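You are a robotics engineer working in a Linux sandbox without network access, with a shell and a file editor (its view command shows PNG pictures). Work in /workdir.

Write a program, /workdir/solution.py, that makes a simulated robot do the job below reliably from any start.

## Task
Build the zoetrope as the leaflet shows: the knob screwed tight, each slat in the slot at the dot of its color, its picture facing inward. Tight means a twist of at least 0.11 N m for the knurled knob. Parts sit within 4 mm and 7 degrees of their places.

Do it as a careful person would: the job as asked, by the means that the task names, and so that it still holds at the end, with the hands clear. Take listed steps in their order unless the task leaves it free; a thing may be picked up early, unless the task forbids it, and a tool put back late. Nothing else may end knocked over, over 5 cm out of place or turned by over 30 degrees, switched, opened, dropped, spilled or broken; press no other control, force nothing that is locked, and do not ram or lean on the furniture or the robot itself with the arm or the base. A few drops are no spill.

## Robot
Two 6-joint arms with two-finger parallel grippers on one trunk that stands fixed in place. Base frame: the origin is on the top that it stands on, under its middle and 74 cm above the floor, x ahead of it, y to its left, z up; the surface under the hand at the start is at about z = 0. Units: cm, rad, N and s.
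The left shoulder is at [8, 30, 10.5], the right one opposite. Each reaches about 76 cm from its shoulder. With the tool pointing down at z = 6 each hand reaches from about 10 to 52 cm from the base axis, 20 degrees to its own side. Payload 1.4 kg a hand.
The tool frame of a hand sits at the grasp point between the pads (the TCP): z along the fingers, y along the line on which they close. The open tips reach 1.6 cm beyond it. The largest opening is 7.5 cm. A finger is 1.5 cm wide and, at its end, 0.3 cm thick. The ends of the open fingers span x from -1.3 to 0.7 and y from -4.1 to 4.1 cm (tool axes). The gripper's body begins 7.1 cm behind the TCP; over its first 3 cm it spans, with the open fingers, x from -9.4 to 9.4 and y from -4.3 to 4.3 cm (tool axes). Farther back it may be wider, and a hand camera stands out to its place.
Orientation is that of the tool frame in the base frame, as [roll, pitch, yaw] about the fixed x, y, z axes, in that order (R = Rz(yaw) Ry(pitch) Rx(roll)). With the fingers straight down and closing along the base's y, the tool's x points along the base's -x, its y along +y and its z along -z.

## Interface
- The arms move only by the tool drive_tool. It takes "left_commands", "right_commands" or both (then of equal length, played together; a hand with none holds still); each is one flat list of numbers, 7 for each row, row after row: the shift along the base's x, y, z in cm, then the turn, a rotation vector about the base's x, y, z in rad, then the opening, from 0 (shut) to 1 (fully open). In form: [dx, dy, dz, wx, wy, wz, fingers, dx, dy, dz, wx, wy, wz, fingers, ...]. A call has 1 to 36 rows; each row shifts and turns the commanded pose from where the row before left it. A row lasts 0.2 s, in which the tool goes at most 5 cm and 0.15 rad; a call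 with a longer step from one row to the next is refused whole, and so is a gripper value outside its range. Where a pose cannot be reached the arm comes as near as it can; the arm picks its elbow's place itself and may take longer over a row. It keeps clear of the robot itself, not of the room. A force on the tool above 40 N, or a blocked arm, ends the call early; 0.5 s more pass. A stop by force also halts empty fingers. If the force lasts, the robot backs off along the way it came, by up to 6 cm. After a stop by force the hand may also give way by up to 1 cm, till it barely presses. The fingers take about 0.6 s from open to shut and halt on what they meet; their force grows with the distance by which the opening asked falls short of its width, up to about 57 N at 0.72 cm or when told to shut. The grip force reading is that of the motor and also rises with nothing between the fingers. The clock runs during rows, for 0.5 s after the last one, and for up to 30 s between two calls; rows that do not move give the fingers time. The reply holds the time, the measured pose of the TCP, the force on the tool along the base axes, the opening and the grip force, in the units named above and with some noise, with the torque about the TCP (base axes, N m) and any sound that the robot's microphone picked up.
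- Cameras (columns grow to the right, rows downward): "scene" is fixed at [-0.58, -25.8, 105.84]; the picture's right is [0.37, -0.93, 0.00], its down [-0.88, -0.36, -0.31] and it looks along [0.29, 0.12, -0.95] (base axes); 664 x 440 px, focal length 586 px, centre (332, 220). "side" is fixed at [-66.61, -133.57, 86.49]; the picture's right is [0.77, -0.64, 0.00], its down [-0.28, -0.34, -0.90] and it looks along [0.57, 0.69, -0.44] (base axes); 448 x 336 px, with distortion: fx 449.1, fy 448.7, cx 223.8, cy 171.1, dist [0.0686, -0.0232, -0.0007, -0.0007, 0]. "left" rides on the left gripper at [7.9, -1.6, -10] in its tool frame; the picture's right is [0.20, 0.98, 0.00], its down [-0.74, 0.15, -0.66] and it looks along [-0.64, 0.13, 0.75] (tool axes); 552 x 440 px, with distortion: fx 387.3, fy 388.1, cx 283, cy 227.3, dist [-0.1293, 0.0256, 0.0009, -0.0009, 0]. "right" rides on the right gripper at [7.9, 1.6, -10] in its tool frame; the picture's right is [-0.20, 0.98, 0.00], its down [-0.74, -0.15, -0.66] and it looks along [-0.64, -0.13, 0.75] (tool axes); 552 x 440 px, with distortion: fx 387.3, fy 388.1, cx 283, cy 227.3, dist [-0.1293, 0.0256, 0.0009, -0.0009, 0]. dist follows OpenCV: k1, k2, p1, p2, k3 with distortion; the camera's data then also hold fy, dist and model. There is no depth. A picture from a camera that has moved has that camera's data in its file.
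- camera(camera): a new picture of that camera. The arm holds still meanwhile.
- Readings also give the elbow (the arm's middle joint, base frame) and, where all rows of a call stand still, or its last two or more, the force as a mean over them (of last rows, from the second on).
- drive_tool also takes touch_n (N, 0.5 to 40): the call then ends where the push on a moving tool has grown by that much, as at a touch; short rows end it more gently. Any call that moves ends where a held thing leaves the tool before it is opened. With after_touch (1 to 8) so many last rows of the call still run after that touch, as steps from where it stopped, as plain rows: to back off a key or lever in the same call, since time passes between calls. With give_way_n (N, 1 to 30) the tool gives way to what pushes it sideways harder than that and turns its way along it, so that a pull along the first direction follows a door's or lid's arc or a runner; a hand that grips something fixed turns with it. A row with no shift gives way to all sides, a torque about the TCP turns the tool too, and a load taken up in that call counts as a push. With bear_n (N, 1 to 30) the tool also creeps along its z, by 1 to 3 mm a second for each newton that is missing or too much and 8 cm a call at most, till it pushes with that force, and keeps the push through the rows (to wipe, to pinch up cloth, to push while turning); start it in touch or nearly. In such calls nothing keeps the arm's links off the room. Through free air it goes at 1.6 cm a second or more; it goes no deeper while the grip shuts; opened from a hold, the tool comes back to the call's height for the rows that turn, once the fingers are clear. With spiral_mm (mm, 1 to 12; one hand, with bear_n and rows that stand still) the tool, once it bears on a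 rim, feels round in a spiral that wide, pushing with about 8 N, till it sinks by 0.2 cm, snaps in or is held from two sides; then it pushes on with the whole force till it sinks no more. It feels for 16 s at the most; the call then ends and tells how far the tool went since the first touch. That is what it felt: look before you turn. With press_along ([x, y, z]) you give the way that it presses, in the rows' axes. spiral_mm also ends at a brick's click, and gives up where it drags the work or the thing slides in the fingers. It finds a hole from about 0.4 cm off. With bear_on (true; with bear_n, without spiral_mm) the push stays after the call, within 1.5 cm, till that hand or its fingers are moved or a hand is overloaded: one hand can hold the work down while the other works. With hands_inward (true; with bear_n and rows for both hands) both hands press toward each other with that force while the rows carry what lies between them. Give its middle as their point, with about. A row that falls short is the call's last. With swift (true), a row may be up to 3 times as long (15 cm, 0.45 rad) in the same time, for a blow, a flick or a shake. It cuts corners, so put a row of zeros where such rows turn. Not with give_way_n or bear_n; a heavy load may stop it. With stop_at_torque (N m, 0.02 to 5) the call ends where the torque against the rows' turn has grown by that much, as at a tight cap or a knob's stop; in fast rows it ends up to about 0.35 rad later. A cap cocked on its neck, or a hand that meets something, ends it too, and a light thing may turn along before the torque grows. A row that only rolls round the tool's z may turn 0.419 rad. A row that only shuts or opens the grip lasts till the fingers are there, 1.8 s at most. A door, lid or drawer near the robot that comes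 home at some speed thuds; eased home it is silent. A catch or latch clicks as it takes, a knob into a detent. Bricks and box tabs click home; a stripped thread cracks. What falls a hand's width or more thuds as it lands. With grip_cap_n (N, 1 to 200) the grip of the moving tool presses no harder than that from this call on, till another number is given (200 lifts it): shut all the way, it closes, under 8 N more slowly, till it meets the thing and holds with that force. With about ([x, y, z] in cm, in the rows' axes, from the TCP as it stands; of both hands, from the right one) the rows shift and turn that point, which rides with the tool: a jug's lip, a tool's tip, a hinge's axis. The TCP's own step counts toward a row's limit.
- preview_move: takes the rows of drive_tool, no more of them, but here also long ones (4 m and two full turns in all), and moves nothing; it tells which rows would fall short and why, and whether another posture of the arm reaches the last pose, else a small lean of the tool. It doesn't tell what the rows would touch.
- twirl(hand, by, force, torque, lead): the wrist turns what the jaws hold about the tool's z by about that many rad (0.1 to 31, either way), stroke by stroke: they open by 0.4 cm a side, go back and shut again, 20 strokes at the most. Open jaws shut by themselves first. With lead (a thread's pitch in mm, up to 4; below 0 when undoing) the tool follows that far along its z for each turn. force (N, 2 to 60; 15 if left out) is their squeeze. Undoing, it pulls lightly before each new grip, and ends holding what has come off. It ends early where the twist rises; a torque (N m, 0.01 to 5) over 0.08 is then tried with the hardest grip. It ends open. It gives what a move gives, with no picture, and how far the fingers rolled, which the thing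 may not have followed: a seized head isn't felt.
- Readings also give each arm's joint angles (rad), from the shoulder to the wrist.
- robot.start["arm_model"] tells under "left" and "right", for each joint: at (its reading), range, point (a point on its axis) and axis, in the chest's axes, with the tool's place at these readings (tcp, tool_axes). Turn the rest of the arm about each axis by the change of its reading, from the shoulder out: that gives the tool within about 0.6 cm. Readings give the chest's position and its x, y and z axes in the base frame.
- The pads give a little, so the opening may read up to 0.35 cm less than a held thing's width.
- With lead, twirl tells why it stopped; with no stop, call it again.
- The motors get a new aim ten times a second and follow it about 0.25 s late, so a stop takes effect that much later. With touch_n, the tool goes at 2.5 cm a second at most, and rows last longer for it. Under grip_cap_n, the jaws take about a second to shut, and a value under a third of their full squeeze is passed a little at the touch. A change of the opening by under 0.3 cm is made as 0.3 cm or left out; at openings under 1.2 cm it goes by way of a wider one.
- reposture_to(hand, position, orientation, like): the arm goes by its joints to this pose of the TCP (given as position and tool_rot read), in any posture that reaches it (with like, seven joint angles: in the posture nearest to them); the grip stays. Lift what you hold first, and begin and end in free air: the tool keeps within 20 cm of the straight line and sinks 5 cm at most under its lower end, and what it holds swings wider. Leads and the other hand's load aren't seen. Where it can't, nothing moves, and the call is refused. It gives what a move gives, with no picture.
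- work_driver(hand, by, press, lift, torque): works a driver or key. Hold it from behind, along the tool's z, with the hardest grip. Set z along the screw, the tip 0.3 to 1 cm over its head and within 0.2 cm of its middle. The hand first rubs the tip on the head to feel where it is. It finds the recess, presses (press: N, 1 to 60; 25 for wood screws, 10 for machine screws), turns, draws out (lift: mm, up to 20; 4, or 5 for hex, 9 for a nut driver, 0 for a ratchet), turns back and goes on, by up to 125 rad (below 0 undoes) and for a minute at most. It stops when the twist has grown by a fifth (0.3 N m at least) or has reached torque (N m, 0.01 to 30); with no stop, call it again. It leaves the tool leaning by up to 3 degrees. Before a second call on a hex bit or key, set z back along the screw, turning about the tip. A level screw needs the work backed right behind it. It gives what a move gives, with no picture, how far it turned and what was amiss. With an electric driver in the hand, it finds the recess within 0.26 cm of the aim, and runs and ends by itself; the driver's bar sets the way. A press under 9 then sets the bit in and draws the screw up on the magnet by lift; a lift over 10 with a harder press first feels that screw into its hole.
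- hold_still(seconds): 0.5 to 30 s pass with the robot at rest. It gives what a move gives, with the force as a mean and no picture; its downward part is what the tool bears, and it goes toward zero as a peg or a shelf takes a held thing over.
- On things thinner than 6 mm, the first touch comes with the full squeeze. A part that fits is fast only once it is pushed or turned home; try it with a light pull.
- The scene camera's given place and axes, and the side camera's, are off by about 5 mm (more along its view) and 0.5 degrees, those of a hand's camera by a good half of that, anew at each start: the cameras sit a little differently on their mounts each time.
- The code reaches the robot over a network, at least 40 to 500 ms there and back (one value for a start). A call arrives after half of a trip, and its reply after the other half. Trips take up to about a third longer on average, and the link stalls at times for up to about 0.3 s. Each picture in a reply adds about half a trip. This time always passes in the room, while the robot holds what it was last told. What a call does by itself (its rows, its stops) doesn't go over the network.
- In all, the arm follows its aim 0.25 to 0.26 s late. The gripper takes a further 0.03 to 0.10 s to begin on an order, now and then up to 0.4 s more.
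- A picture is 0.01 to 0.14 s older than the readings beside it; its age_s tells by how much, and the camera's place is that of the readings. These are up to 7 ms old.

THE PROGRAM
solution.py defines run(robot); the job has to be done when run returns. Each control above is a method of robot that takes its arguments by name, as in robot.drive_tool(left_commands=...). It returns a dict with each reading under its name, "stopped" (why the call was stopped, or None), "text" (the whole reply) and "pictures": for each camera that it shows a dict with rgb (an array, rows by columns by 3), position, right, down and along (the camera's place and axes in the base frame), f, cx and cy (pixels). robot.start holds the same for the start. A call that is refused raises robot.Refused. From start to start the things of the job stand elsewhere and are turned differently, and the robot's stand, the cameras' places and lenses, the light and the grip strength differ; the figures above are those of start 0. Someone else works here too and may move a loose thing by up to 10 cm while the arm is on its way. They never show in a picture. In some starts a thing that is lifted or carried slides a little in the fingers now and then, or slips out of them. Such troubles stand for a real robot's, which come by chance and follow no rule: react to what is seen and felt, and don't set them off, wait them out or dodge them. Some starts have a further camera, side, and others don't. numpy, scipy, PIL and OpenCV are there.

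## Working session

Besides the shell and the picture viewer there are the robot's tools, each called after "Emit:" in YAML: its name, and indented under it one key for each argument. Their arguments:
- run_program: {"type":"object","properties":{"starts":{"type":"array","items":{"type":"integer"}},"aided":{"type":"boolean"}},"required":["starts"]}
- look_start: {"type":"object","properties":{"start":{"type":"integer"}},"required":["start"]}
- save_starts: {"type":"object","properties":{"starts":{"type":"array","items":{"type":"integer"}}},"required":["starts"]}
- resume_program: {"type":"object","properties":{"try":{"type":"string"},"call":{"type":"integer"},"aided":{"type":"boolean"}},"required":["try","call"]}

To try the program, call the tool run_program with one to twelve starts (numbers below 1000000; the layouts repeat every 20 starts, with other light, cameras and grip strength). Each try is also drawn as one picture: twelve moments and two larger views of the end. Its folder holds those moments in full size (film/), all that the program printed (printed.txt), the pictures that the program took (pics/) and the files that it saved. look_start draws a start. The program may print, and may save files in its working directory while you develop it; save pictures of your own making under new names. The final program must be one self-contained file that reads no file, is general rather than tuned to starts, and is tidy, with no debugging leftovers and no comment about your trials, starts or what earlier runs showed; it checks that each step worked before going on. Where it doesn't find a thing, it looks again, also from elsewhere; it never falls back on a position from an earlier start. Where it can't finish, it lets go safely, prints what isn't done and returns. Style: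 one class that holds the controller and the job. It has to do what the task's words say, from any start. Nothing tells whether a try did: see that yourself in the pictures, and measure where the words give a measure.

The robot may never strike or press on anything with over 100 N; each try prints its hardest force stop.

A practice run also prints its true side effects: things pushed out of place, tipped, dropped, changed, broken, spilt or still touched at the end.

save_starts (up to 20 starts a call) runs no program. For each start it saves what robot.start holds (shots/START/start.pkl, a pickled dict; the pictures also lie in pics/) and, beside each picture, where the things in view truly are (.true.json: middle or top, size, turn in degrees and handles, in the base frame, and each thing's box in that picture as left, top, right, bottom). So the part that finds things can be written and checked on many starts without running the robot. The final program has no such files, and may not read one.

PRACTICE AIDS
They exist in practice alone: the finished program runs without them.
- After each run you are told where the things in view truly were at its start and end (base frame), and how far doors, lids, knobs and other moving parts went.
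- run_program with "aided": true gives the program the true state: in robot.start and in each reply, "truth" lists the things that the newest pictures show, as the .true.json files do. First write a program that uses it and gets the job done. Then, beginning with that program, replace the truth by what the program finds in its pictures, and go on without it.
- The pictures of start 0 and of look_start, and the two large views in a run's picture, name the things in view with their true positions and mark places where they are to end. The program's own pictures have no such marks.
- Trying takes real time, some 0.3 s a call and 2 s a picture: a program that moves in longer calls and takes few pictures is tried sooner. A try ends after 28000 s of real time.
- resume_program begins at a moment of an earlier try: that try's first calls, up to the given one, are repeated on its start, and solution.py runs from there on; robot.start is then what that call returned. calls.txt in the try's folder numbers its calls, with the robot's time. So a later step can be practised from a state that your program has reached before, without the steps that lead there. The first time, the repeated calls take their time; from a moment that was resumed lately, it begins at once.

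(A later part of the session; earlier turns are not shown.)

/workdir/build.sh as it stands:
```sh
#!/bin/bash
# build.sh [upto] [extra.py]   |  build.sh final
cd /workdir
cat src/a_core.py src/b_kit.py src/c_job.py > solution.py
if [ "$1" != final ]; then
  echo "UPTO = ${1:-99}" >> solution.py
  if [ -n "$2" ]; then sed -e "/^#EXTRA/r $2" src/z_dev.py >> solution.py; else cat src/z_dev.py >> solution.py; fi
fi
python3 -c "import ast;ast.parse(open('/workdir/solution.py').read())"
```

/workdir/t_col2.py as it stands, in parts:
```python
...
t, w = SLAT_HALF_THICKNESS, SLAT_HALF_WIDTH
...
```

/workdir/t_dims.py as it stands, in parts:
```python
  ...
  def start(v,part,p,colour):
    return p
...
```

```bash
cd /workdir && ./build.sh final && wc -l solution.py && awk 'length>131{print FILENAME": "FNR": "length}' solution.py; python3 - <<'E'
import ast,re
src=open('solution.py').read(); t=ast.parse(src)
names=set()
for n in ast.walk(t):
    if isinstance(n,(ast.FunctionDef,ast.ClassDef)): names.add(n.name)
for n in t.body:
    if isinstance(n,ast.Assign):
        for x in ast.walk(n.targets[0]):
            if isinstance(x,ast.Name): names.add(x.id)
    if isinstance(n,(ast.Import,ast.ImportFrom)):
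        for a in n.names: names.add(a.asname or a.name)
print('unused:',[n for n in names if len(re.findall(r'\b'+n+r'\b',src))<2])
print('suspicious:',re.findall(r'.*(?:truth|open\(|pickle|start \d|TODO|debug|trial).*',src))
E
python3 -m pyflakes solution.py 2>&1 | head; sed -n 1,215p solution.py
```

```text
1503 solution.py
unused: ['__init__']
suspicious: ['        """A hand\'s error is the turn and the rise that take its readings to the truth."""']
python3.13: No module named pyflakes
"""Builds the zoetrope: bearing, disc and knob with the right hand, then the slats with the left.

Lengths are in cm, angles in rad. A pose is a pair (point, rotation matrix) in the base frame.
Things are found by matching models of the kit's parts to the pictures: probes (pairs of points
with a known contrast) give a rough place, and the model's edges then give the exact one.
"""
from types import SimpleNamespace as Record

import cv2
import numpy as np
from scipy.optimize import linear_sum_assignment
from scipy.spatial import ConvexHull
from scipy.spatial.transform import Rotation

X, Y, Z = np.eye(3)
DEG = np.pi / 180
GREY = np.ones(3)
NONE = np.zeros(3)
BRASS = np.array([150.0, 120.0, 30.0])


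# ---------------------------------------------------------------- geometry

def rot(vector):
    return Rotation.from_rotvec(vector).as_matrix()


def rotvec(matrix):
    return Rotation.from_matrix(matrix).as_rotvec()


def unit(v):
    return v / (np.linalg.norm(v, axis=-1, keepdims=True) + 1e-12)


def wrap(angle):
    return (angle + np.pi) % (2 * np.pi) - np.pi


def bearing_of(v):
    return np.arctan2(v[1], v[0])


def at_height(point, z):
    return np.array([point[0], point[1], z])


def upright(point, yaw=0.0):
    return np.asarray(point, float), rot(yaw * Z)


def attitude(heading, lean=0.0):
    """Fingers down and leaning ahead by lean; the hand's camera looks along heading."""
    return rot(heading * Z) @ rot(-lean * Y) @ np.diag([-1.0, 1.0, -1.0])


def compose(a, b):
    return a[0] + a[1] @ b[0], a[1] @ b[1]


def invert(a):
    return -a[1].T @ a[0], a[1].T


def place(pose, points):
    return np.asarray(points) @ pose[1].T + pose[0]


def between(a, b, share):
    return a[0] + share * (b[0] - a[0]), rot(share * rotvec(b[1] @ a[1].T)) @ a[1]


def shifted(pose, shift):
    return pose[0] + shift, pose[1]


def spun(pose, angle):
    """The pose, turned about the vertical where it stands."""
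    return pose[0], rot(angle * Z) @ pose[1]


def apart(a, b):
    """The distance between two poses as seen from above."""
    return np.linalg.norm((a[0] - b[0])[:2])


def swing(a, b):
    """The smallest rotation that takes direction a to direction b."""
    axis = np.cross(a, b)
    return rot(unit(axis) * np.arctan2(np.linalg.norm(axis), a @ b))


def spokes(count):
    angles = (np.arange(count) + 0.5) * 2 * np.pi / count
    return np.c_[np.cos(angles), np.sin(angles), np.zeros(count)]


# ---------------------------------------------------------------- the arms' reach

def arm_geometry(description, chest):
    turning = np.linalg.norm(description["axis"], axis=1) > 0.5
    at, limits, points, axes = (np.array(description[key], float)[turning] for key in ("at", "range", "point", "axis"))
    tool = place(chest, description["tcp"]), chest[1] @ rot(rotvec(np.array(description["tool_axes"], float).T))
    return Record(at=at, limits=limits, points=place(chest, points), axes=unit(axes) @ chest[1].T, tool=tool)


def joint_angles(arm, pose):
    """The angles that give this pose, limits aside; None if the arm is too short for it."""
    angles = arm.at.copy()
    angles[0] += arm.axes[0, 2] * bearing_of(pose[0] - arm.points[0])
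    for _ in range(40):
        link, axes, points = upright(NONE), [], []
        for axis, point, turn in zip(arm.axes, arm.points, rot(arm.axes * (angles - arm.at)[:, None])):
            axes.append(link[1] @ axis)
            points.append(place(link, point))
            link = compose(link, (point - turn @ point, turn))
        tool = compose(link, arm.tool)
        error = np.r_[pose[0] - tool[0], 20 * rotvec(pose[1] @ tool[1].T)]
        if np.linalg.norm(error) < 0.02:
            return angles
        slopes = np.c_[np.cross(axes, tool[0] - np.array(points)), 20 * np.array(axes)]
        step = np.linalg.solve(slopes @ slopes.T + 0.5 * np.eye(6), slopes @ error)
        angles += step * min(1, 0.4 / np.abs(step).max())
        angles[2] = max(angles[2], 0.14)
    return None


def eased(arm, pose):
    """The pose, with the tool tipped away from the shoulder and rolled back as far as it takes to reach it."""
    axis = unit(np.cross(pose[0] - arm.points[0], Z))
    for tip in np.arange(0, 50, 2) * DEG:
        turn = rot(tip * axis) @ pose[1]
        angles = joint_angles(arm, (pose[0], turn))
        if angles is not None:
            excess = angles - np.clip(angles, arm.limits[:, 0] + 0.035, arm.limits[:, 1] - 0.035)
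            if not excess[:5].any():
                return pose[0], turn @ rot(-excess[5] * Z)
    return pose


def strain(arm, pose):
    """By what angle the tool has to be eased at this pose; infinite where that doesn't help."""
    point, turn = eased(arm, pose)
    return np.inf if joint_angles(arm, (point, turn)) is None else np.linalg.norm(rotvec(turn @ pose[1].T))


# ---------------------------------------------------------------- models
# An edge sample is five vectors: point, tangent, outward direction, the step in colour when
# going outward (zero: any), and a direction from which it has to be seen (zero: any).
# A probe is two points and the contrast from the first to the second. A solid is a set of planes.
# A profile is a turned shape, whose edges depend on the view: its corners, step in colour and pose.

def samples(*fields):
    return np.stack(np.broadcast_arrays(*[np.atleast_2d(f).astype(float) for f in fields]), 1)


def line(a, b, outward, step=NONE, facing=NONE, count=5):
    shares = np.linspace(0, 1, count + 2)[1:-1, None]
    return samples(a + shares * (b - a), unit(b - a), outward, unit(step), facing)


def circle(centre, radius, count, step=NONE, facing=(0, 0)):
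    out = spokes(count)
    return samples(centre + radius * out, np.cross(Z, out), out, unit(step), facing[0] * out + facing[1] * Z)


def hull(points):
    return np.unique(ConvexHull(points).equations.round(6), axis=0)


def block(half_x, half_y, z0, z1):
    return hull([[x, y, z] for x in (-half_x, half_x) for y in (-half_y, half_y) for z in (z0, z1)])


def post(radius, z0, z1):
    return hull(np.vstack([radius * spokes(12) + z * Z for z in (z0, z1)]))


def model(edges=(), solids=(), probes=(), profiles=()):
    return Record(edges=np.concatenate([np.zeros((0, 5, 3)), *edges]), solids=list(solids),
                  probes=np.concatenate([np.zeros((0, 3, 3)), *probes]), profiles=list(profiles))


def moved(part, pose):
    edges, probes = part.edges.copy(), part.probes.copy()
    edges[:, [0, 1, 2, 4]] = edges[:, [0, 1, 2, 4]] @ pose[1].T
    edges[:, 0] += pose[0]
    probes[:, :2] = place(pose, probes[:, :2])
    normals = [s[:, :3] @ pose[1].T for s in part.solids]
    return model([edges], [np.c_[n, s[:, 3] - n @ pose[0]] for n, s in zip(normals, part.solids)], [probes],
                 [(corners, step, compose(pose, frame)) for corners, step, frame in part.profiles])


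def joined(*parts):
    return model([p.edges for p in parts], [s for p in parts for s in p.solids],
                 [p.probes for p in parts], [s for p in parts for s in p.profiles])


def turned(corners, step):
    """A convex turned shape, given by its (radius, height) corners."""
    return np.asarray(corners, float), step, upright(NONE)


def outline(profile, step, frame, eye):
    """Edge samples along the silhouette of a turned shape."""
    eye = place(invert(frame), eye)
    along = np.diff(profile, axis=0)
    normals = np.vstack([[0, -1], unit(np.c_[along[:, 1], -along[:, 0]]), [0, 1]])
    found = []
    for (radius, z), below, above in zip(profile, normals, normals[1:]):
        ring = circle(z * Z, radius, int(16 + 14 * radius), step)
        sight = eye - ring[:, 0]
        sides = [((n[0] * ring[:, 2] + n[1] * Z) * sight).sum(1) for n in (below, above)]
        ring[:, 2] = unit((below + above)[0] * ring[:, 2] + (below + above)[1] * Z)
        found.append(ring[sides[0] * sides[1] < 0])
```

Emit:
run_program:
  starts: [1010,1011,1012,1013,1014,1015,1016,1017,1018,1019]

```text
start 1010: the program ran to its end; ended at 908 s after 473 calls; force stops 0; side effects: none; picture: runs/032_start1010/film.png
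truly, at the start (base frame, cm): zoetrope foot middle [30.4, -7.9, 4.6], turned 37.0 degrees; brass bearing middle [25.0, -34.5, 1.1], turned 90.0 degrees; slotted disc middle [38.5, -39.5, 1.9], turned -90.0 degrees; red slat middle [32.0, 19.2, 5.4], turned -89.0 degrees; orange slat middle [45.1, 26.4, 5.4], turned -89.0 degrees; yellow slat middle [25.3, 26.1, 5.4], turned -89.0 degrees; green slat middle [38.6, 19.3, 5.4], turned -89.0 degrees; teal slat middle [25.6, 12.1, 5.4], turned -89.0 degrees; blue slat middle [45.4, 12.4, 5.4], turned -89.0 degrees; purple slat middle [32.2, 12.2, 5.4], turned -89.0 degrees; pink slat middle [25.5, 19.1, 5.4], turned -89.0 degrees; brown slat middle [38.3, 26.3, 5.4], turned -89.0 degrees; white slat middle [31.9, 26.2, 5.4], turned -89.0 degrees; knurled knob middle [25.0, -44.5, 1.5], turned 90.0 degrees; green audio plug middle [39.1, 36.0, 1.1], turned 90.0 degrees; green audio plug middle [44.1, 38.4, 1.1], turned 90.0 degrees
truly, at the end (base frame, cm): zoetrope foot middle [20.3, -7.9, 4.6], turned 37.0 degrees; brass bearing middle [20.3, -7.9, 4.2], turned 153.0 degrees; slotted disc middle [20.2, -7.9, 6.4], turned 66.0 degrees; red slat middle [14.1, -5.1, 10.5], turned 66.0 degrees; orange slat middle [16.8, -2.0, 10.5], turned 30.0 degrees; yellow slat middle [20.9, -1.2, 10.5], turned -6.0 degrees; green slat middle [24.8, -2.8, 10.5], turned -42.0 degrees; teal slat middle [26.9, -6.5, 10.5], turned -78.0 degrees; blue slat middle [26.6, -10.8, 10.5], turned -114.0 degrees; purple slat middle [23.5, -13.6, 10.5], turned -150.0 degrees; pink slat middle [19.5, -14.9, 10.5], turned 174.0 degrees; brown slat middle [15.8, -12.8, 10.5], turned 138.0 degrees; white slat middle [13.6, -9.3, 10.5], turned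 102.0 degrees; knurled knob middle [20.3, -7.9, 9.1], turned -170.0 degrees; blue audio lead middle [31.1, 46.2, 0.6]; red audio lead middle [31.1, 41.8, 0.6]
The zoetrope is built.

start 1011: the program ran to its end; ended at 1081 s after 540 calls; force stops 0; side effects: none; picture: runs/032_start1011/film.png
truly, at the start (base frame, cm): zoetrope foot middle [34.9, -15.2, 4.6], turned 175.0 degrees; brass bearing middle [24.7, -42.7, 1.1], turned 91.0 degrees; slotted disc middle [38.3, -47.4, 1.9], turned -89.0 degrees; red slat middle [31.0, 10.0, 5.4], turned -94.0 degrees; orange slat middle [44.6, 16.2, 5.4], turned -94.0 degrees; yellow slat middle [24.8, 17.4, 5.4], turned -94.0 degrees; green slat middle [37.6, 9.6, 5.4], turned -94.0 degrees; teal slat middle [24.0, 3.4, 5.4], turned -94.0 degrees; blue slat middle [43.8, 2.2, 5.4], turned -94.0 degrees; purple slat middle [30.6, 3.0, 5.4], turned -94.0 degrees; pink slat middle [24.4, 10.4, 5.4], turned -94.0 degrees; brown slat middle [38.0, 16.6, 5.4], turned -94.0 degrees; white slat middle [31.4, 17.0, 5.4], turned -94.0 degrees; knurled knob middle [24.9, -52.7, 1.5], turned 91.0 degrees; red audio plug middle [39.1, 30.4, 1.1], turned 90.0 degrees; green audio plug middle [39.1, 26.0, 1.1], turned 90.0 degrees
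truly, at the end (base frame, cm): zoetrope foot middle [19.6, -10.7, 4.6], turned 154.0 degrees; brass bearing middle [19.6, -10.8, 4.2], turned 147.0 degrees; slotted disc middle [19.6, -10.8, 6.4], turned 69.0 degrees; red slat middle [13.3, -8.3, 10.5], turned 69.0 degrees; orange slat middle [15.8, -4.9, 10.5], turned 33.0 degrees; yellow slat middle [20.0, -4.2, 10.5], turned -3.0 degrees; green slat middle [23.9, -5.5, 10.5], turned -39.0 degrees; teal slat middle [26.3, -9.0, 10.5], turned -75.0 degrees; blue slat middle [26.1, -13.3, 10.5], turned -111.0 degrees; purple slat middle [23.4, -16.7, 10.5], turned -147.0 degrees; pink slat middle [19.3, -17.8, 10.5], turned 177.0 degrees; brown slat middle [15.3, -16.1, 10.5], turned 141.0 degrees; white slat middle [12.9, -12.6, 10.5], turned 105.0 degrees; knurled knob middle [19.6, -10.7, 9.1], turned -146.0 degrees; zoetrope tray middle [34.3, -47.5, 0.6], turned -89.0 degrees; yellow audio lead middle [31.1, 40.6, 0.6]
mounting the knob: the knob slipped out of the right hand
The zoetrope is built.

start 1012: the program ran to its end; ended at 727 s after 435 calls; force stops 0; side effects: none; picture: runs/032_start1012/film.png
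truly, at the start (base frame, cm): zoetrope foot middle [25.8, -21.7, 4.6], turned -178.0 degrees; brass bearing middle [18.5, -38.4, 1.1], turned 92.0 degrees; slotted disc middle [32.1, -43.0, 1.9], turned -88.0 degrees; red slat middle [26.4, 14.5, 5.4], turned -90.0 degrees; orange slat middle [39.6, 21.5, 5.4], turned -90.0 degrees; yellow slat middle [19.8, 21.5, 5.4], turned -90.0 degrees; green slat middle [33.0, 14.5, 5.4], turned -90.0 degrees; teal slat middle [19.8, 7.5, 5.4], turned -90.0 degrees; blue slat middle [39.6, 7.5, 5.4], turned -90.0 degrees; purple slat middle [26.4, 7.5, 5.4], turned -90.0 degrees; pink slat middle [19.8, 14.5, 5.4], turned -90.0 degrees; brown slat middle [33.0, 21.5, 5.4], turned -90.0 degrees; white slat middle [26.4, 21.5, 5.4], turned -90.0 degrees; knurled knob middle [18.8, -48.4, 1.5], turned 92.0 degrees; green audio plug middle [39.1, 33.4, 1.1], turned 90.0 degrees; green audio plug middle [34.1, 31.0, 1.1], turned 90.0 degrees
truly, at the end (base frame, cm): zoetrope foot middle [20.1, -7.5, 4.6], turned -180.0 degrees; brass bearing middle [20.1, -7.5, 4.2], turned 175.0 degrees; slotted disc middle [20.1, -7.5, 6.4], turned 67.0 degrees; red slat middle [13.8, -4.8, 10.5], turned 67.0 degrees; orange slat middle [16.6, -1.7, 10.5], turned 31.0 degrees; yellow slat middle [20.7, -1.0, 10.5], turned -5.0 degrees; green slat middle [24.6, -2.5, 10.5], turned -41.0 degrees; teal slat middle [26.7, -6.1, 10.5], turned -77.0 degrees; blue slat middle [26.3, -10.3, 10.5], turned -113.0 degrees; purple slat middle [23.6, -13.6, 10.5], turned -149.0 degrees; pink slat middle [19.4, -14.5, 10.5], turned 175.0 degrees; brown slat middle [15.7, -12.5, 10.5], turned 139.0 degrees; white slat middle [13.4, -9.0, 10.5], turned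 103.0 degrees; knurled knob middle [20.1, -7.5, 9.1], turned -154.0 degrees; yellow audio plug middle [34.1, 44.2, 1.1], turned 90.0 degrees; yellow audio lead middle [26.1, 45.6, 0.6]
The zoetrope is built.

start 1013: the program ran to its end; ended at 866 s after 486 calls; force stops 0; side effects: none; picture: runs/032_start1013/film.png
truly, at the start (base frame, cm): zoetrope foot middle [36.9, -7.8, 4.6], turned -148.0 degrees; brass bearing middle [25.6, -36.4, 1.1], turned 89.0 degrees; slotted disc middle [39.0, -41.6, 1.9], turned -91.0 degrees; red slat middle [31.4, 14.5, 5.4], turned -90.0 degrees; orange slat middle [44.6, 21.5, 5.4], turned -90.0 degrees; yellow slat middle [24.8, 21.5, 5.4], turned -90.0 degrees; green slat middle [38.0, 14.5, 5.4], turned -90.0 degrees; teal slat middle [24.8, 7.5, 5.4], turned -90.0 degrees; blue slat middle [44.6, 7.5, 5.4], turned -90.0 degrees; purple slat middle [31.4, 7.5, 5.4], turned -90.0 degrees; pink slat middle [24.8, 14.5, 5.4], turned -90.0 degrees; brown slat middle [38.0, 21.5, 5.4], turned -90.0 degrees; white slat middle [31.4, 21.5, 5.4], turned -90.0 degrees; knurled knob middle [25.4, -46.4, 1.5], turned 89.0 degrees; green audio plug middle [39.1, 31.0, 1.1], turned 90.0 degrees; red audio plug middle [39.1, 35.4, 1.1], turned 90.0 degrees
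truly, at the end (base frame, cm): zoetrope foot middle [20.1, -6.9, 4.6], turned -147.0 degrees; brass bearing middle [20.1, -6.9, 4.2], turned 158.0 degrees; slotted disc middle [20.1, -6.9, 6.4], turned 68.0 degrees; red slat middle [13.6, -4.2, 10.5], turned 68.0 degrees; orange slat middle [16.5, -1.1, 10.5], turned 32.0 degrees; yellow slat middle [20.6, -0.1, 10.5], turned -4.0 degrees; green slat middle [24.5, -1.7, 10.5], turned -40.0 degrees; teal slat middle [26.7, -5.3, 10.5], turned -76.0 degrees; blue slat middle [26.4, -9.5, 10.5], turned -112.0 degrees; purple slat middle [23.8, -12.8, 10.5], turned -148.0 degrees; pink slat middle [19.6, -13.7, 10.5], turned 176.0 degrees; brown slat middle [15.6, -12.2, 10.5], turned 140.0 degrees; white slat middle [13.3, -8.6, 10.5], turned 104.0 degrees; knurled knob middle [20.1, -6.9, 9.1], turned -173.0 degrees; yellow audio lead middle [31.1, 45.6, 0.6]; blue audio lead middle [31.1, 41.2, 0.6]
The zoetrope is built.

start 1014: the program ran to its end; ended at 775 s after 456 calls; force stops 0; side effects: none; picture: runs/032_start1014/film.png
truly, at the start (base frame, cm): zoetrope foot middle [25.1, -18.4, 4.6], turned -6.0 degrees; brass bearing middle [19.3, -40.3, 1.1], turned 89.0 degrees; slotted disc middle [32.8, -45.6, 1.9], turned -91.0 degrees; red slat middle [26.7, 14.4, 5.4], turned -93.0 degrees; orange slat middle [40.2, 20.7, 5.4], turned -93.0 degrees; yellow slat middle [20.5, 21.8, 5.4], turned -93.0 degrees; green slat middle [33.2, 14.1, 5.4], turned -93.0 degrees; teal slat middle [19.7, 7.8, 5.4], turned -93.0 degrees; blue slat middle [39.4, 6.7, 5.4], turned -93.0 degrees; purple slat middle [26.3, 7.4, 5.4], turned -93.0 degrees; pink slat middle [20.1, 14.8, 5.4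], turned -93.0 degrees; brown slat middle [33.6, 21.1, 5.4], turned -93.0 degrees; white slat middle [27.0, 21.4, 5.4], turned -93.0 degrees; knurled knob middle [19.2, -50.3, 1.5], turned 89.0 degrees; green audio plug middle [39.1, 33.4, 1.1], turned 90.0 degrees; green audio plug middle [34.1, 31.0, 1.1], turned 90.0 degrees
truly, at the end (base frame, cm): zoetrope foot middle [20.1, -7.2, 4.6], turned -6.0 degrees; brass bearing middle [20.1, -7.3, 4.2], turned 164.0 degrees; slotted disc middle [20.1, -7.3, 6.4], turned 70.0 degrees; red slat middle [13.5, -4.9, 10.5], turned 70.0 degrees; orange slat middle [16.1, -1.5, 10.5], turned 34.0 degrees; yellow slat middle [20.3, -0.5, 10.5], turned -2.0 degrees; green slat middle [24.3, -1.8, 10.5], turned -38.0 degrees; teal slat middle [26.6, -5.4, 10.5], turned -74.0 degrees; blue slat middle [26.5, -9.6, 10.5], turned -110.0 degrees; purple slat middle [24.0, -13.0, 10.5], turned -146.0 degrees; pink slat middle [19.9, -14.3, 10.5], turned 178.0 degrees; brown slat middle [15.9, -12.7, 10.5], turned 142.0 degrees; white slat middle [13.6, -9.2, 10.5], turned 106.0 degrees; knurled knob middle [20.1, -7.2, 9.1], turned -153.0 degrees; yellow audio plug middle [34.1, 44.2, 1.1], turned 90.0 degrees; yellow audio lead middle [26.1, 45.6, 0.6]
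The zoetrope is built.

start 1015: the program ran to its end; ended at 1028 s after 471 calls; force stops 0; side effects: none; picture: runs/032_start1015/film.png
truly, at the start (base frame, cm): zoetrope foot middle [33.9, -28.6, 4.6], turned -103.0 degrees; brass bearing middle [25.6, -45.3, 1.1], turned 92.0 degrees; slotted disc middle [39.2, -49.9, 1.9], turned -88.0 degrees; red slat middle [30.6, 9.9, 5.4], turned -91.0 degrees; orange slat middle [43.9, 16.7, 5.4], turned -91.0 degrees; yellow slat middle [24.1, 16.9, 5.4], turned -91.0 degrees; green slat middle [37.2, 9.8, 5.4], turned -91.0 degrees; teal slat middle [24.0, 2.9, 5.4], turned -91.0 degrees; blue slat middle [43.8, 2.7, 5.4], turned -91.0 degrees; purple slat middle [30.6, 2.9, 5.4], turned -91.0 degrees; pink slat middle [24.0, 9.9, 5.4], turned -91.0 degrees; brown slat middle [37.3, 16.8, 5.4], turned -91.0 degrees; white slat middle [30.7, 16.9, 5.4], turned -91.0 degrees; knurled knob middle [25.9, -55.3, 1.5], turned 92.0 degrees; red audio plug middle [39.1, 30.4, 1.1], turned 90.0 degrees; green audio plug middle [39.1, 26.0, 1.1], turned 90.0 degrees
truly, at the end (base frame, cm): zoetrope foot middle [19.8, -11.7, 4.6], turned -103.0 degrees; brass bearing middle [19.8, -11.7, 4.2], turned 174.0 degrees; slotted disc middle [19.8, -11.7, 6.4], turned 67.0 degrees; red slat middle [13.5, -9.1, 10.5], turned 67.0 degrees; orange slat middle [16.1, -5.7, 10.5], turned 31.0 degrees; yellow slat middle [20.3, -4.7, 10.5], turned -5.0 degrees; green slat middle [24.2, -6.5, 10.5], turned -40.0 degrees; teal slat middle [26.4, -10.2, 10.5], turned -77.0 degrees; blue slat middle [26.2, -14.4, 10.5], turned -113.0 degrees; purple slat middle [23.4, -17.7, 10.5], turned -149.0 degrees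; pink slat middle [19.2, -18.6, 10.5], turned 175.0 degrees; brown slat middle [15.3, -16.9, 10.5], turned 139.0 degrees; white slat middle [13.1, -13.3, 10.5], turned 103.0 degrees; knurled knob middle [19.8, -11.7, 9.1], turned -159.0 degrees; yellow audio lead middle [31.1, 40.6, 0.6]; zoetrope tray middle [35.2, -50.0, 0.6], turned -88.0 degrees
The zoetrope is built.

start 1016: the program ran to its end; ended at 885 s after 431 calls; force stops 0; side effects: none; picture: runs/032_start1016/film.png
truly, at the start (base frame, cm): zoetrope foot middle [35.9, -17.7, 4.6], turned 132.0 degrees; brass bearing middle [20.0, -39.4, 1.1], turned 90.0 degrees; slotted disc middle [33.5, -44.4, 1.9], turned -90.0 degrees; red slat middle [26.4, 14.5, 5.4], turned -90.0 degrees; orange slat middle [39.6, 21.5, 5.4], turned -90.0 degrees; yellow slat middle [19.8, 21.5, 5.4], turned -90.0 degrees; green slat middle [33.0, 14.5, 5.4], turned -90.0 degrees; teal slat middle [19.8, 7.5, 5.4], turned -90.0 degrees; blue slat middle [39.6, 7.5, 5.4], turned -90.0 degrees; purple slat middle [26.4, 7.5, 5.4], turned -90.0 degrees; pink slat middle [19.8, 14.5, 5.4], turned -90.0 degrees; brown slat middle [33.0, 21.5, 5.4], turned -90.0 degrees; white slat middle [26.4, 21.5, 5.4], turned -90.0 degrees; knurled knob middle [20.0, -49.4, 1.5], turned 90.0 degrees; green audio plug middle [39.1, 33.4, 1.1], turned 90.0 degrees; green audio plug middle [34.1, 31.0, 1.1], turned 90.0 degrees
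truly, at the end (base frame, cm): zoetrope foot middle [20.2, -7.8, 4.6], turned 132.0 degrees; brass bearing middle [20.2, -7.8, 4.2], turned 178.0 degrees; slotted disc middle [20.2, -7.9, 6.4], turned 69.0 degrees; red slat middle [13.9, -5.5, 10.5], turned 69.0 degrees; orange slat middle [16.4, -2.0, 10.5], turned 33.0 degrees; yellow slat middle [20.5, -1.1, 10.5], turned -3.0 degrees; green slat middle [24.5, -2.5, 10.5], turned -38.0 degrees; teal slat middle [27.0, -6.0, 10.5], turned -75.0 degrees; blue slat middle [26.6, -10.3, 10.5], turned -111.0 degrees; purple slat middle [24.1, -13.7, 10.5], turned -147.0 degrees; pink slat middle [19.9, -14.9, 10.5], turned 177.0 degrees; brown slat middle [15.9, -13.3, 10.5], turned 141.0 degrees; white slat middle [13.5, -9.7, 10.5], turned 105.0 degrees; knurled knob middle [20.2, -7.8, 9.1], turned -153.0 degrees; yellow audio plug middle [34.1, 44.2, 1.1], turned 90.0 degrees; zoetrope tray middle [29.5, -44.4, 0.6], turned -90.0 degrees
The zoetrope is built.

start 1017: the program ran to its end; ended at 1003 s after 538 calls; force stops 0; side effects: none; picture: runs/032_start1017/film.png
truly, at the start (base frame, cm): zoetrope foot middle [21.3, -18.0, 4.6], turned -22.0 degrees; brass bearing middle [21.0, -41.8, 1.1], turned 84.0 degrees; slotted disc middle [33.8, -48.2, 1.9], turned -96.0 degrees; red slat middle [26.4, 9.5, 5.4], turned -90.0 degrees; orange slat middle [39.6, 16.5, 5.4], turned -90.0 degrees; yellow slat middle [19.8, 16.5, 5.4], turned -90.0 degrees; green slat middle [33.0, 9.5, 5.4], turned -90.0 degrees; teal slat middle [19.8, 2.5, 5.4], turned -90.0 degrees; blue slat middle [39.6, 2.5, 5.4], turned -90.0 degrees; purple slat middle [26.4, 2.5, 5.4], turned -90.0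 degrees; pink slat middle [19.8, 9.5, 5.4], turned -90.0 degrees; brown slat middle [33.0, 16.5, 5.4], turned -90.0 degrees; white slat middle [26.4, 16.5, 5.4], turned -90.0 degrees; knurled knob middle [19.9, -51.7, 1.5], turned 84.0 degrees; green audio plug middle [39.1, 28.4, 1.1], turned 90.0 degrees; red audio plug middle [39.1, 32.8, 1.1], turned 90.0 degrees
truly, at the end (base frame, cm): zoetrope foot middle [20.7, -11.7, 4.6], turned -22.0 degrees; brass bearing middle [20.7, -11.7, 4.2], turned -179.0 degrees; slotted disc middle [20.7, -11.7, 6.4], turned 68.0 degrees; red slat middle [14.3, -9.1, 10.5], turned 68.0 degrees; orange slat middle [17.1, -5.9, 10.5], turned 32.0 degrees; yellow slat middle [21.1, -5.1, 10.5], turned -4.0 degrees; green slat middle [25.1, -6.5, 10.5], turned -40.0 degrees; teal slat middle [27.1, -10.2, 10.5], turned -76.0 degrees; blue slat middle [26.9, -14.3, 10.5], turned -112.0 degrees; purple slat middle [24.3, -17.7, 10.5], turned -148.0 degrees; pink slat middle [20.1, -18.7, 10.5], turned 176.0 degrees; brown slat middle [16.1, -17.0, 10.5], turned 140.0 degrees; white slat middle [13.8, -13.4, 10.5], turned 104.0 degrees; knurled knob middle [20.7, -11.7, 9.1], turned -159.0 degrees; zoetrope tray middle [29.9, -47.8, 0.6], turned -96.0 degrees; yellow audio lead middle [26.1, 40.6, 0.6]
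mounting the bearing: the bearing slipped out of the right hand
mounting the bearing: the bearing slipped out of the right hand
The zoetrope is built.

start 1018: the program ran to its end; ended at 1027 s after 474 calls; force stops 0; side effects: none; picture: runs/032_start1018/film.png
truly, at the start (base frame, cm): zoetrope foot middle [39.0, -13.4, 4.6], turned -118.0 degrees; brass bearing middle [24.5, -42.1, 1.1], turned 93.0 degrees; slotted disc middle [38.2, -46.4, 1.9], turned -87.0 degrees; red slat middle [32.0, 9.4, 5.4], turned -88.0 degrees; orange slat middle [44.9, 17.0, 5.4], turned -88.0 degrees; yellow slat middle [25.1, 16.1, 5.4], turned -88.0 degrees; green slat middle [38.6, 9.7, 5.4], turned -88.0 degrees; teal slat middle [25.7, 2.1, 5.4], turned -88.0 degrees; blue slat middle [45.5, 3.0, 5.4], turned -88.0 degrees; purple slat middle [32.3, 2.4, 5.4], turned -88.0 degrees; pink slat middle [25.4, 9.1, 5.4], turned -88.0 degrees; brown slat middle [38.3, 16.7, 5.4], turned -88.0 degrees; white slat middle [31.7, 16.4, 5.4], turned -88.0 degrees; knurled knob middle [24.9, -52.0, 1.5], turned 93.0 degrees; red audio plug middle [39.1, 30.4, 1.1], turned 90.0 degrees; green audio plug middle [39.1, 26.0, 1.1], turned 90.0 degrees
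truly, at the end (base frame, cm): zoetrope foot middle [20.4, -11.9, 4.6], turned -112.0 degrees; brass bearing middle [20.4, -11.9, 4.2], turned 160.0 degrees; slotted disc middle [20.4, -11.9, 6.4], turned 67.0 degrees; red slat middle [14.3, -9.4, 10.5], turned 67.0 degrees; orange slat middle [16.7, -5.9, 10.5], turned 31.0 degrees; yellow slat middle [20.9, -4.9, 10.5], turned -5.0 degrees; green slat middle [24.9, -6.7, 10.5], turned -40.0 degrees; teal slat middle [27.2, -10.3, 10.5], turned -77.0 degrees; blue slat middle [26.9, -14.6, 10.5], turned -113.0 degrees; purple slat middle [24.0, -17.7, 10.5], turned -148.0 degrees; pink slat middle [19.9, -18.5, 10.5], turned 175.0 degrees; brown slat middle [16.1, -16.9, 10.5], turned 139.0 degrees; white slat middle [13.6, -13.5, 10.5], turned 103.0 degrees; knurled knob middle [20.4, -11.9, 9.1], turned -151.0 degrees; zoetrope tray middle [34.2, -46.6, 0.6], turned -87.0 degrees; yellow audio lead middle [31.1, 40.6, 0.6]
The zoetrope is built.

start 1019: the program ran to its end; ended at 857 s after 434 calls; force stops 0; side effects: none; picture: runs/032_start1019/film.png
truly, at the start (base frame, cm): zoetrope foot middle [26.9, -21.2, 4.6], turned -157.0 degrees; brass bearing middle [20.4, -38.8, 1.1], turned 87.0 degrees; slotted disc middle [33.6, -44.5, 1.9], turned -93.0 degrees; red slat middle [25.9, 14.4, 5.4], turned -92.0 degrees; orange slat middle [39.4, 20.9, 5.4], turned -92.0 degrees; yellow slat middle [19.6, 21.6, 5.4], turned -92.0 degrees; green slat middle [32.5, 14.2, 5.4], turned -92.0 degrees; teal slat middle [19.1, 7.6, 5.4], turned -92.0 degrees; blue slat middle [38.9, 6.9, 5.4], turned -92.0 degrees; purple slat middle [25.7, 7.4, 5.4], turned -92.0 degrees; pink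 slat middle [19.3, 14.6, 5.4], turned -92.0 degrees; brown slat middle [32.8, 21.2, 5.4], turned -92.0 degrees; white slat middle [26.2, 21.4, 5.4], turned -92.0 degrees; knurled knob middle [19.8, -48.8, 1.5], turned 87.0 degrees; green audio plug middle [39.1, 33.4, 1.1], turned 90.0 degrees; green audio plug middle [34.1, 31.0, 1.1], turned 90.0 degrees
truly, at the end (base frame, cm): zoetrope foot middle [19.8, -6.5, 4.6], turned -157.0 degrees; brass bearing middle [19.8, -6.6, 4.2], turned 157.0 degrees; slotted disc middle [19.8, -6.5, 6.4], turned 67.0 degrees; red slat middle [13.3, -3.8, 10.5], turned 67.0 degrees; orange slat middle [16.2, -0.5, 10.5], turned 31.0 degrees; yellow slat middle [20.4, 0.0, 10.5], turned -5.0 degrees; green slat middle [24.1, -1.6, 10.5], turned -41.0 degrees; teal slat middle [26.4, -5.1, 10.5], turned -77.0 degrees; blue slat middle [25.8, -9.2, 10.5], turned -113.0 degrees; purple slat middle [23.2, -12.4, 10.5], turned -149.0 degrees; pink slat middle [19.1, -13.5, 10.5], turned 175.0 degrees; brown slat middle [15.2, -11.8, 10.5], turned 139.0 degrees; white slat middle [13.0, -8.1, 10.5], turned 103.0 degrees; knurled knob middle [19.8, -6.5, 9.1], turned -164.0 degrees; yellow audio plug middle [34.1, 44.2, 1.1], turned 90.0 degrees; yellow audio lead middle [26.1, 45.6, 0.6]
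The zoetrope is built.
```

View /workdir/runs/032_start1011/film.png

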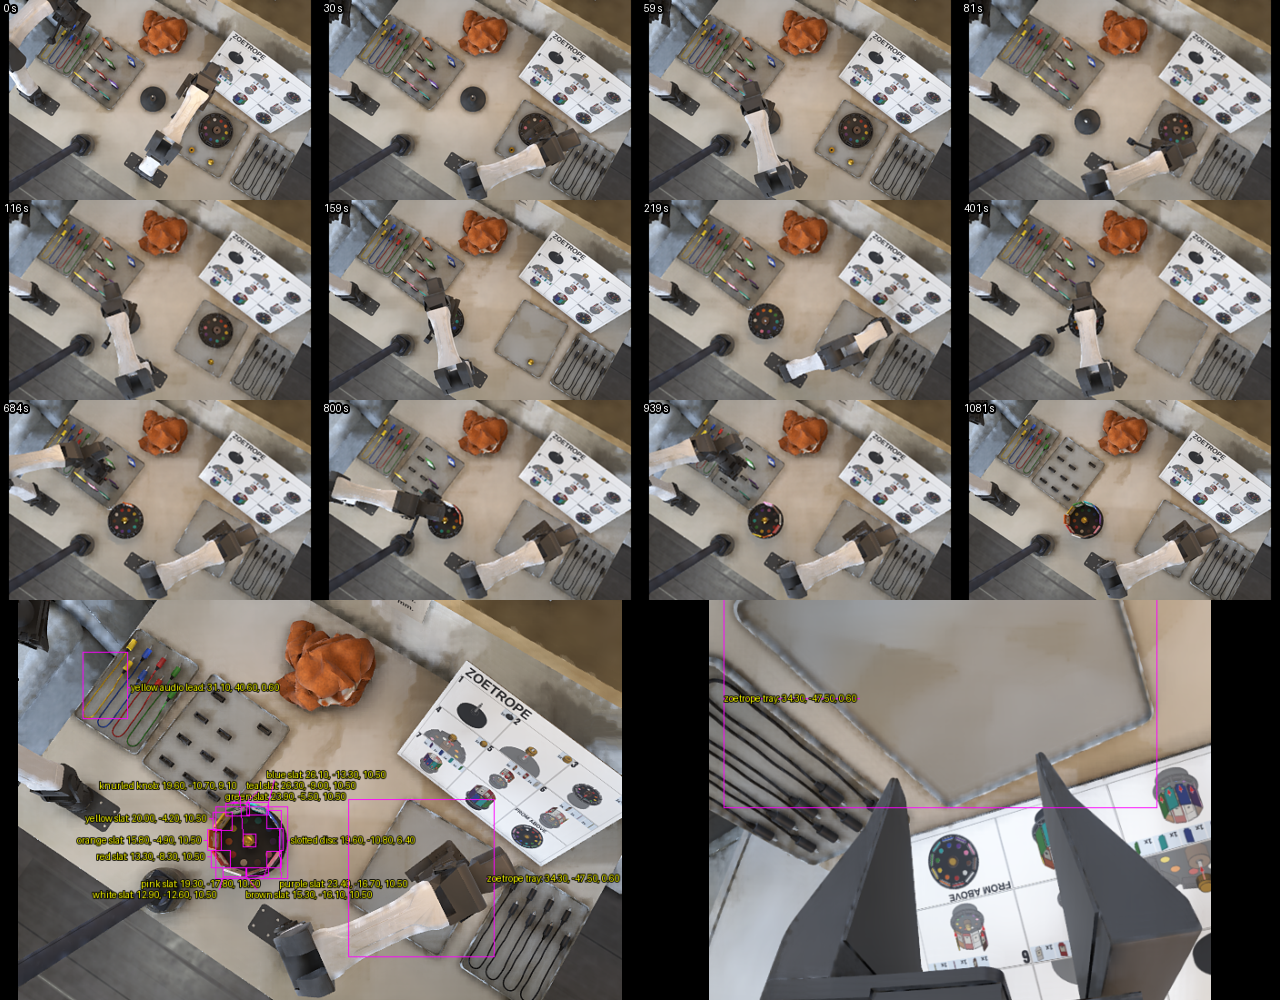

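```bash
cd /workdir && cp solution.py solution_032.py.bak && rm -rf src_032 && cp -r src src_032 && md5sum solution.py && ls runs/032_start1011 && grep -n twirl runs/032_start1011/calls.txt runs/032_start1018/calls.txt; sed -n 1,75p runs/032_start1011/calls.txt | tr '\n' ';'; grep -h twirl runs/031_start*/log.txt | cut -c1-420 | grep twist
```

```text
aa34e3cc639534a2d9f5e0bade09e4ef  solution.py
calls.txt
film
film.png
pics
printed.txt
solution.py
runs/032_start1011/calls.txt:186:186 307.4 s twirl
runs/032_start1011/calls.txt:192:192 354.8 s twirl
runs/032_start1011/calls.txt:196:196 401.2 s twirl
runs/032_start1011/calls.txt:200:200 446.7 s twirl
runs/032_start1011/calls.txt:204:204 506.3 s twirl
runs/032_start1011/calls.txt:208:208 554.3 s twirl
runs/032_start1011/calls.txt:212:212 613.5 s twirl
runs/032_start1018/calls.txt:148:148 252.7 s twirl
runs/032_start1018/calls.txt:154:154 310.9 s twirl
runs/032_start1018/calls.txt:160:160 359.4 s twirl
runs/032_start1018/calls.txt:164:164 415.0 s twirl
runs/032_start1018/calls.txt:170:170 483.4 s twirl
runs/032_start1018/calls.txt:178:178 566.9 s twirl
runs/032_start1018/calls.txt:184:184 590.6 s twirl
1 3.1 s drive_tool;2 3.5 s camera;3 7.1 s drive_tool;4 7.5 s camera;5 8.3 s camera;6 8.7 s camera;7 15.4 s drive_tool;8 15.7 s camera;9 17.3 s drive_tool;10 17.6 s camera;11 19.8 s drive_tool;12 20.1 s camera;13 22.9 s drive_tool;14 23.2 s camera;15 23.9 s camera;16 29.2 s drive_tool;17 29.5 s camera;18 29.9 s camera;19 34.5 s drive_tool;20 34.7 s camera;21 36.1 s drive_tool;22 36.4 s camera;23 37.8 s drive_tool;24 38.1 s camera;25 41.4 s drive_tool;26 41.7 s camera;27 43.0 s drive_tool;28 43.3 s camera;29 45.3 s drive_tool;30 46.9 s drive_tool;31 50.5 s drive_tool;32 52.3 s drive_tool;33 54.3 s drive_tool;34 55.8 s drive_tool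;35 57.5 s drive_tool;36 57.8 s camera;37 58.5 s camera;38 59.0 s camera;39 66.4 s drive_tool;40 66.7 s camera;41 71.9 s drive_tool;42 72.2 s camera;43 73.7 s drive_tool;44 74.0 s camera;45 74.6 s camera;46 75.1 s camera;47 79.8 s drive_tool;48 80.0 s camera;49 81.4 s drive_tool;50 81.7 s camera;51 83.5 s drive_tool;52 83.8 s camera;53 85.8 s drive_tool;54 86.2 s camera;55 87.3 s drive_tool;56 87.7 s camera;57 88.8 s drive_tool;58 89.2 s camera;59 90.4 s drive_tool;60 90.7 s camera;61 92.5 s drive_tool;62 93.8 s drive_tool;63 95.1 s drive_tool;64 95.4 s camera;65 98.2 s drive_tool;66 101.8 s drive_tool;67 102.1 s camera;68 103.5 s drive_tool;69 103.8 s camera;70 105.3 s drive_tool;71 105.5 s camera;72 109.7 s drive_tool;73 110.0 s camera;74 111.8 s drive_tool;75 113.4 s drive_tool;[327 t615] twirl r tighten_knob<f<f 1 d [0 0 0] p [19.92, -7.3, 9.76] F [0.3, -0.6, 0.5] o 3.91 {'hand': 'right', 'by': 10, 'force': 15, 'torque': 0.16, 'lead': 1.0} ['fingers rolled: 7.889', 'strokes: 5', 'stopped: the twist at the wrist rose to the torque asked for'] the twist at the wrist rose to the torque asked for
[373 t631] twirl r tighten_knob<f<f 1 d [0 0 0] p [20.32, -7.18, 10.02] F [0.8, -0.2, 0.8] o 3.77 {'hand': 'right', 'by': 10, 'force': 15, 'torque': 0.16, 'lead': 1.0} ['fingers rolled: 7.889', 'strokes: 5', 'stopped: the twist at the wrist rose to the torque asked for'] the twist at the wrist rose to the torque asked for
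[323 t712] twirl r tighten_knob<f<f 1 d [0 0 0] p [20.18, -12.42, 9.78] F [-0.2, -0.1, 0.9] o 3.82 {'hand': 'right', 'by': 10, 'force': 15, 'torque': 0.16, 'lead': 1.0} ['fingers rolled: 7.889', 'strokes: 5', 'stopped: the twist at the wrist rose to the torque asked for'] the twist at the wrist rose to the torque asked for
[440 t869] twirl r tighten_knob<f<f 1 d [0 0 0] p [20.09, -7.2, 10.51] F [-0.8, -0.9, -0.6] o 3.94 {'hand': 'right', 'by': 10, 'force': 15, 'torque': 0.16, 'lead': 1.0} ['fingers rolled: 0.017', 'strokes: 2', 'stopped: the twist at the wrist rose to the torque asked for'] the twist at the wrist rose to the torque asked for
[373 t628] twirl r tighten_knob<f<f 1 d [0 0 0] p [20.02, -11.44, 10.43] F [0.6, 0.2, 0.7] o 3.86 {'hand': 'right', 'by': 10, 'force': 15, 'torque': 0.16, 'lead': 1.0} ['fingers rolled: 7.889', 'strokes: 5', 'stopped: the twist at the wrist rose to the torque asked for'] the twist at the wrist rose to the torque asked for
[398 t675] twirl r tighten_knob<f<f 1 d [0 0 0] p [20.21, -11.5, 10.22] F [0.1, 0.9, -0.1] o 4.03 {'hand': 'right', 'by': 10, 'force': 15, 'torque': 0.16, 'lead': 1.0} ['fingers rolled: 7.54', 'strokes: 5', 'stopped: the twist at the wrist rose to the torque asked for'] the twist at the wrist rose to the torque asked for
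```

```bash
cd /workdir && sed -n 204,218p runs/032_start1011/calls.txt | tr '\n' ';'; cat > solution.py <<'E'
def show(tag, r):
    print(tag, [(x['name'], x['centre'], x['yaw']) for x in r.get('truth', []) if x['name'] in ('zoetrope foot', 'knurled knob', 'slotted disc')])
def run(robot):
    show('before', robot.camera(camera='side' if 'side' in robot.start['pictures'] else 'scene'))
    show('before', robot.camera(camera='right'))
    r = robot.twirl(hand='right', by=10, force=15, torque=0.16, lead=1.0)
    print([l for l in r['text'].split('\n') if not l.startswith(('left', 'chest', 'truth', 'right_joint', 'right_elbow'))])
    show('after', robot.camera(camera='right'))
    show('after', robot.camera(camera='scene'))
E
```

```text
204 506.3 s twirl;205 507.9 s drive_tool;206 511.9 s drive_tool;207 512.2 s camera;208 554.3 s twirl;209 555.9 s drive_tool;210 557.9 s drive_tool;211 558.2 s camera;212 613.5 s twirl;213 615.1 s drive_tool;214 616.3 s drive_tool;215 617.7 s drive_tool;216 618.0 s camera;217 619.7 s drive_tool;218 620.0 s camera;
```

Emit:
resume_program:
  try: "032_start1011"
  call: 211
  aided: true

```text
start 1011: the program ran to its end; ended at 600 s after 5 calls; force stops 0; side effects: none; picture: runs/033_start1011/film.png
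truly, at the start (base frame, cm): zoetrope foot middle [34.9, -15.2, 4.6], turned 175.0 degrees; brass bearing middle [24.7, -42.7, 1.1], turned 91.0 degrees; slotted disc middle [38.3, -47.4, 1.9], turned -89.0 degrees; red slat middle [31.0, 10.0, 5.4], turned -94.0 degrees; orange slat middle [44.6, 16.2, 5.4], turned -94.0 degrees; yellow slat middle [24.8, 17.4, 5.4], turned -94.0 degrees; green slat middle [37.6, 9.6, 5.4], turned -94.0 degrees; teal slat middle [24.0, 3.4, 5.4], turned -94.0 degrees; blue slat middle [43.8, 2.2, 5.4], turned -94.0 degrees; purple slat middle [30.6, 3.0, 5.4], turned -94.0 degrees; pink slat middle [24.4, 10.4, 5.4], turned -94.0 degrees; brown slat middle [38.0, 16.6, 5.4], turned -94.0 degrees; white slat middle [31.4, 17.0, 5.4], turned -94.0 degrees; knurled knob middle [24.9, -52.7, 1.5], turned 91.0 degrees; red audio plug middle [39.1, 30.4, 1.1], turned 90.0 degrees; green audio plug middle [39.1, 26.0, 1.1], turned 90.0 degrees
truly, at the end (base frame, cm): zoetrope foot middle [19.7, -11.0, 4.6], turned 175.0 degrees; brass bearing middle [19.7, -11.0, 4.2], turned 167.0 degrees; slotted disc middle [19.7, -11.1, 6.4], turned 118.0 degrees; red slat middle [31.0, 10.0, 5.4], turned -94.0 degrees; orange slat middle [44.6, 16.2, 5.4], turned -94.0 degrees; yellow slat middle [24.8, 17.4, 5.4], turned -94.0 degrees; green slat middle [37.6, 9.6, 5.4], turned -94.0 degrees; teal slat middle [24.0, 3.4, 5.4], turned -94.0 degrees; blue slat middle [43.8, 2.2, 5.4], turned -94.0 degrees; purple slat middle [30.6, 3.0, 5.4], turned -94.0 degrees; pink slat middle [24.4, 10.4, 5.4], turned -94.0 degrees; brown slat middle [38.0, 16.6, 5.4], turned -94.0 degrees; white slat middle [31.4, 17.0, 5.4], turned -94.0 degrees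; knurled knob middle [19.7, -11.0, 9.1], turned -123.0 degrees; yellow audio lead middle [31.1, 40.6, 0.6]; blue audio lead middle [31.1, 36.2, 0.6]
before [('zoetrope foot', [19.7, -11.0, 4.6], 175.0), ('slotted disc', [19.7, -11.0, 6.4], -180.0), ('knurled knob', [19.7, -11.0, 9.2], 154.0)]
before [('zoetrope foot', [19.7, -11.0, 4.6], 175.0), ('slotted disc', [19.7, -11.0, 6.4], -180.0), ('knurled knob', [19.7, -11.0, 9.2], 154.0)]
['t: 599.4', 'right_position: [20.26, -11.2, 10.01]', 'right_tool_rot: [-3.117, -0.017, -1.759]', 'right_wrist_force: [-1.0, 0.1, -0.5]', 'right_mean force: [-0.13, 0.15, -0.26]', 'right_torque: [0.02, 0.01, 0.02]', 'right_opening: 3.97', 'right_gripper_force: 0.1', 'fingers rolled: 6.178', 'strokes: 4', 'stopped: the twist at the wrist rose to the torque asked for']
after [('zoetrope foot', [19.7, -11.0, 4.6], 175.0), ('slotted disc', [19.7, -11.1, 6.4], 118.0), ('knurled knob', [19.7, -11.0, 9.1], -123.0)]
after [('zoetrope foot', [19.7, -11.0, 4.6], 175.0), ('slotted disc', [19.7, -11.1, 6.4], 118.0), ('knurled knob', [19.7, -11.0, 9.1], -123.0)]
```

```bash
cd /workdir && cat > solution.py <<'E'
def yaws(r):
    return [(x['name'][-4:], x['yaw']) for x in r.get('truth', []) if x['name'] in ('zoetrope foot', 'knurled knob')]
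def run(robot):
    print('after the last twirl', yaws(robot.camera(camera='right')))
    r = robot.drive_tool(right_commands=[0, 0, 0, 0, 0, 0, 0] * 4)
    print('gripped', r['right_opening'], r['right_torque'], yaws(robot.camera(camera='right')))
    for k in range(9):
        r = robot.drive_tool(right_commands=[0, 0, 0, 0, 0, -0.02, 0] + [0] * 7 * 2)
        print(k, 'yaw', r['right_tool_rot'][2], 'Tz', r['right_torque'][2], yaws(robot.camera(camera='right')))
    robot.drive_tool(right_commands=[0, 0, 0, 0, 0, 0, 0.6] * 3)
E
```

```text
(no output)
```

Emit:
resume_program:
  try: "032_start1011"
  call: 213
  aided: true

```text
start 1011: the program ran to its end; ended at 636 s after 22 calls; force stops 0; side effects: none; picture: runs/034_start1011/film.png
truly, at the start (base frame, cm): zoetrope foot middle [34.9, -15.2, 4.6], turned 175.0 degrees; brass bearing middle [24.7, -42.7, 1.1], turned 91.0 degrees; slotted disc middle [38.3, -47.4, 1.9], turned -89.0 degrees; red slat middle [31.0, 10.0, 5.4], turned -94.0 degrees; orange slat middle [44.6, 16.2, 5.4], turned -94.0 degrees; yellow slat middle [24.8, 17.4, 5.4], turned -94.0 degrees; green slat middle [37.6, 9.6, 5.4], turned -94.0 degrees; teal slat middle [24.0, 3.4, 5.4], turned -94.0 degrees; blue slat middle [43.8, 2.2, 5.4], turned -94.0 degrees; purple slat middle [30.6, 3.0, 5.4], turned -94.0 degrees; pink slat middle [24.4, 10.4, 5.4], turned -94.0 degrees; brown slat middle [38.0, 16.6, 5.4], turned -94.0 degrees; white slat middle [31.4, 17.0, 5.4], turned -94.0 degrees; knurled knob middle [24.9, -52.7, 1.5], turned 91.0 degrees; red audio plug middle [39.1, 30.4, 1.1], turned 90.0 degrees; green audio plug middle [39.1, 26.0, 1.1], turned 90.0 degrees
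truly, at the end (base frame, cm): zoetrope foot middle [19.7, -10.7, 4.6], turned 153.0 degrees; slotted disc middle [19.7, -10.7, 6.4], turned 77.0 degrees; red slat middle [31.0, 10.0, 5.4], turned -94.0 degrees; orange slat middle [44.6, 16.2, 5.4], turned -94.0 degrees; yellow slat middle [24.8, 17.4, 5.4], turned -94.0 degrees; green slat middle [37.6, 9.6, 5.4], turned -94.0 degrees; teal slat middle [24.0, 3.4, 5.4], turned -94.0 degrees; blue slat middle [43.8, 2.2, 5.4], turned -94.0 degrees; purple slat middle [30.6, 3.0, 5.4], turned -94.0 degrees; pink slat middle [24.4, 10.4, 5.4], turned -94.0 degrees; brown slat middle [38.0, 16.6, 5.4], turned -94.0 degrees; white slat middle [31.4, 17.0, 5.4], turned -94.0 degrees; knurled knob middle [19.7, -10.7, 9.1], turned -153.0 degrees; yellow audio lead middle [31.1, 40.6, 0.6]; blue audio lead middle [31.1, 36.2, 0.6]; yellow audio plug middle [39.1, 39.2, 1.1], turned 90.0 degrees
after the last twirl [('foot', 154.0), ('knob', -146.0)]
gripped 2.36 [-0.14, -0.09, 0.0] [('foot', 154.0), ('knob', -146.0)]
0 yaw -2.912 Tz 0.08 [('foot', 154.0), ('knob', -146.0)]
1 yaw -2.932 Tz 0.13 [('foot', 154.0), ('knob', -146.0)]
2 yaw -2.948 Tz 0.15 [('foot', 154.0), ('knob', -147.0)]
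3 yaw -2.962 Tz 0.18 [('foot', 154.0), ('knob', -148.0)]
4 yaw -2.982 Tz 0.19 [('foot', 154.0), ('knob', -149.0)]
5 yaw -3.0 Tz 0.22 [('foot', 154.0), ('knob', -150.0)]
6 yaw -3.025 Tz 0.13 [('foot', 153.0), ('knob', -151.0)]
7 yaw -3.044 Tz 0.2 [('foot', 153.0), ('knob', -152.0)]
8 yaw -3.061 Tz 0.21 [('foot', 153.0), ('knob', -153.0)]
```

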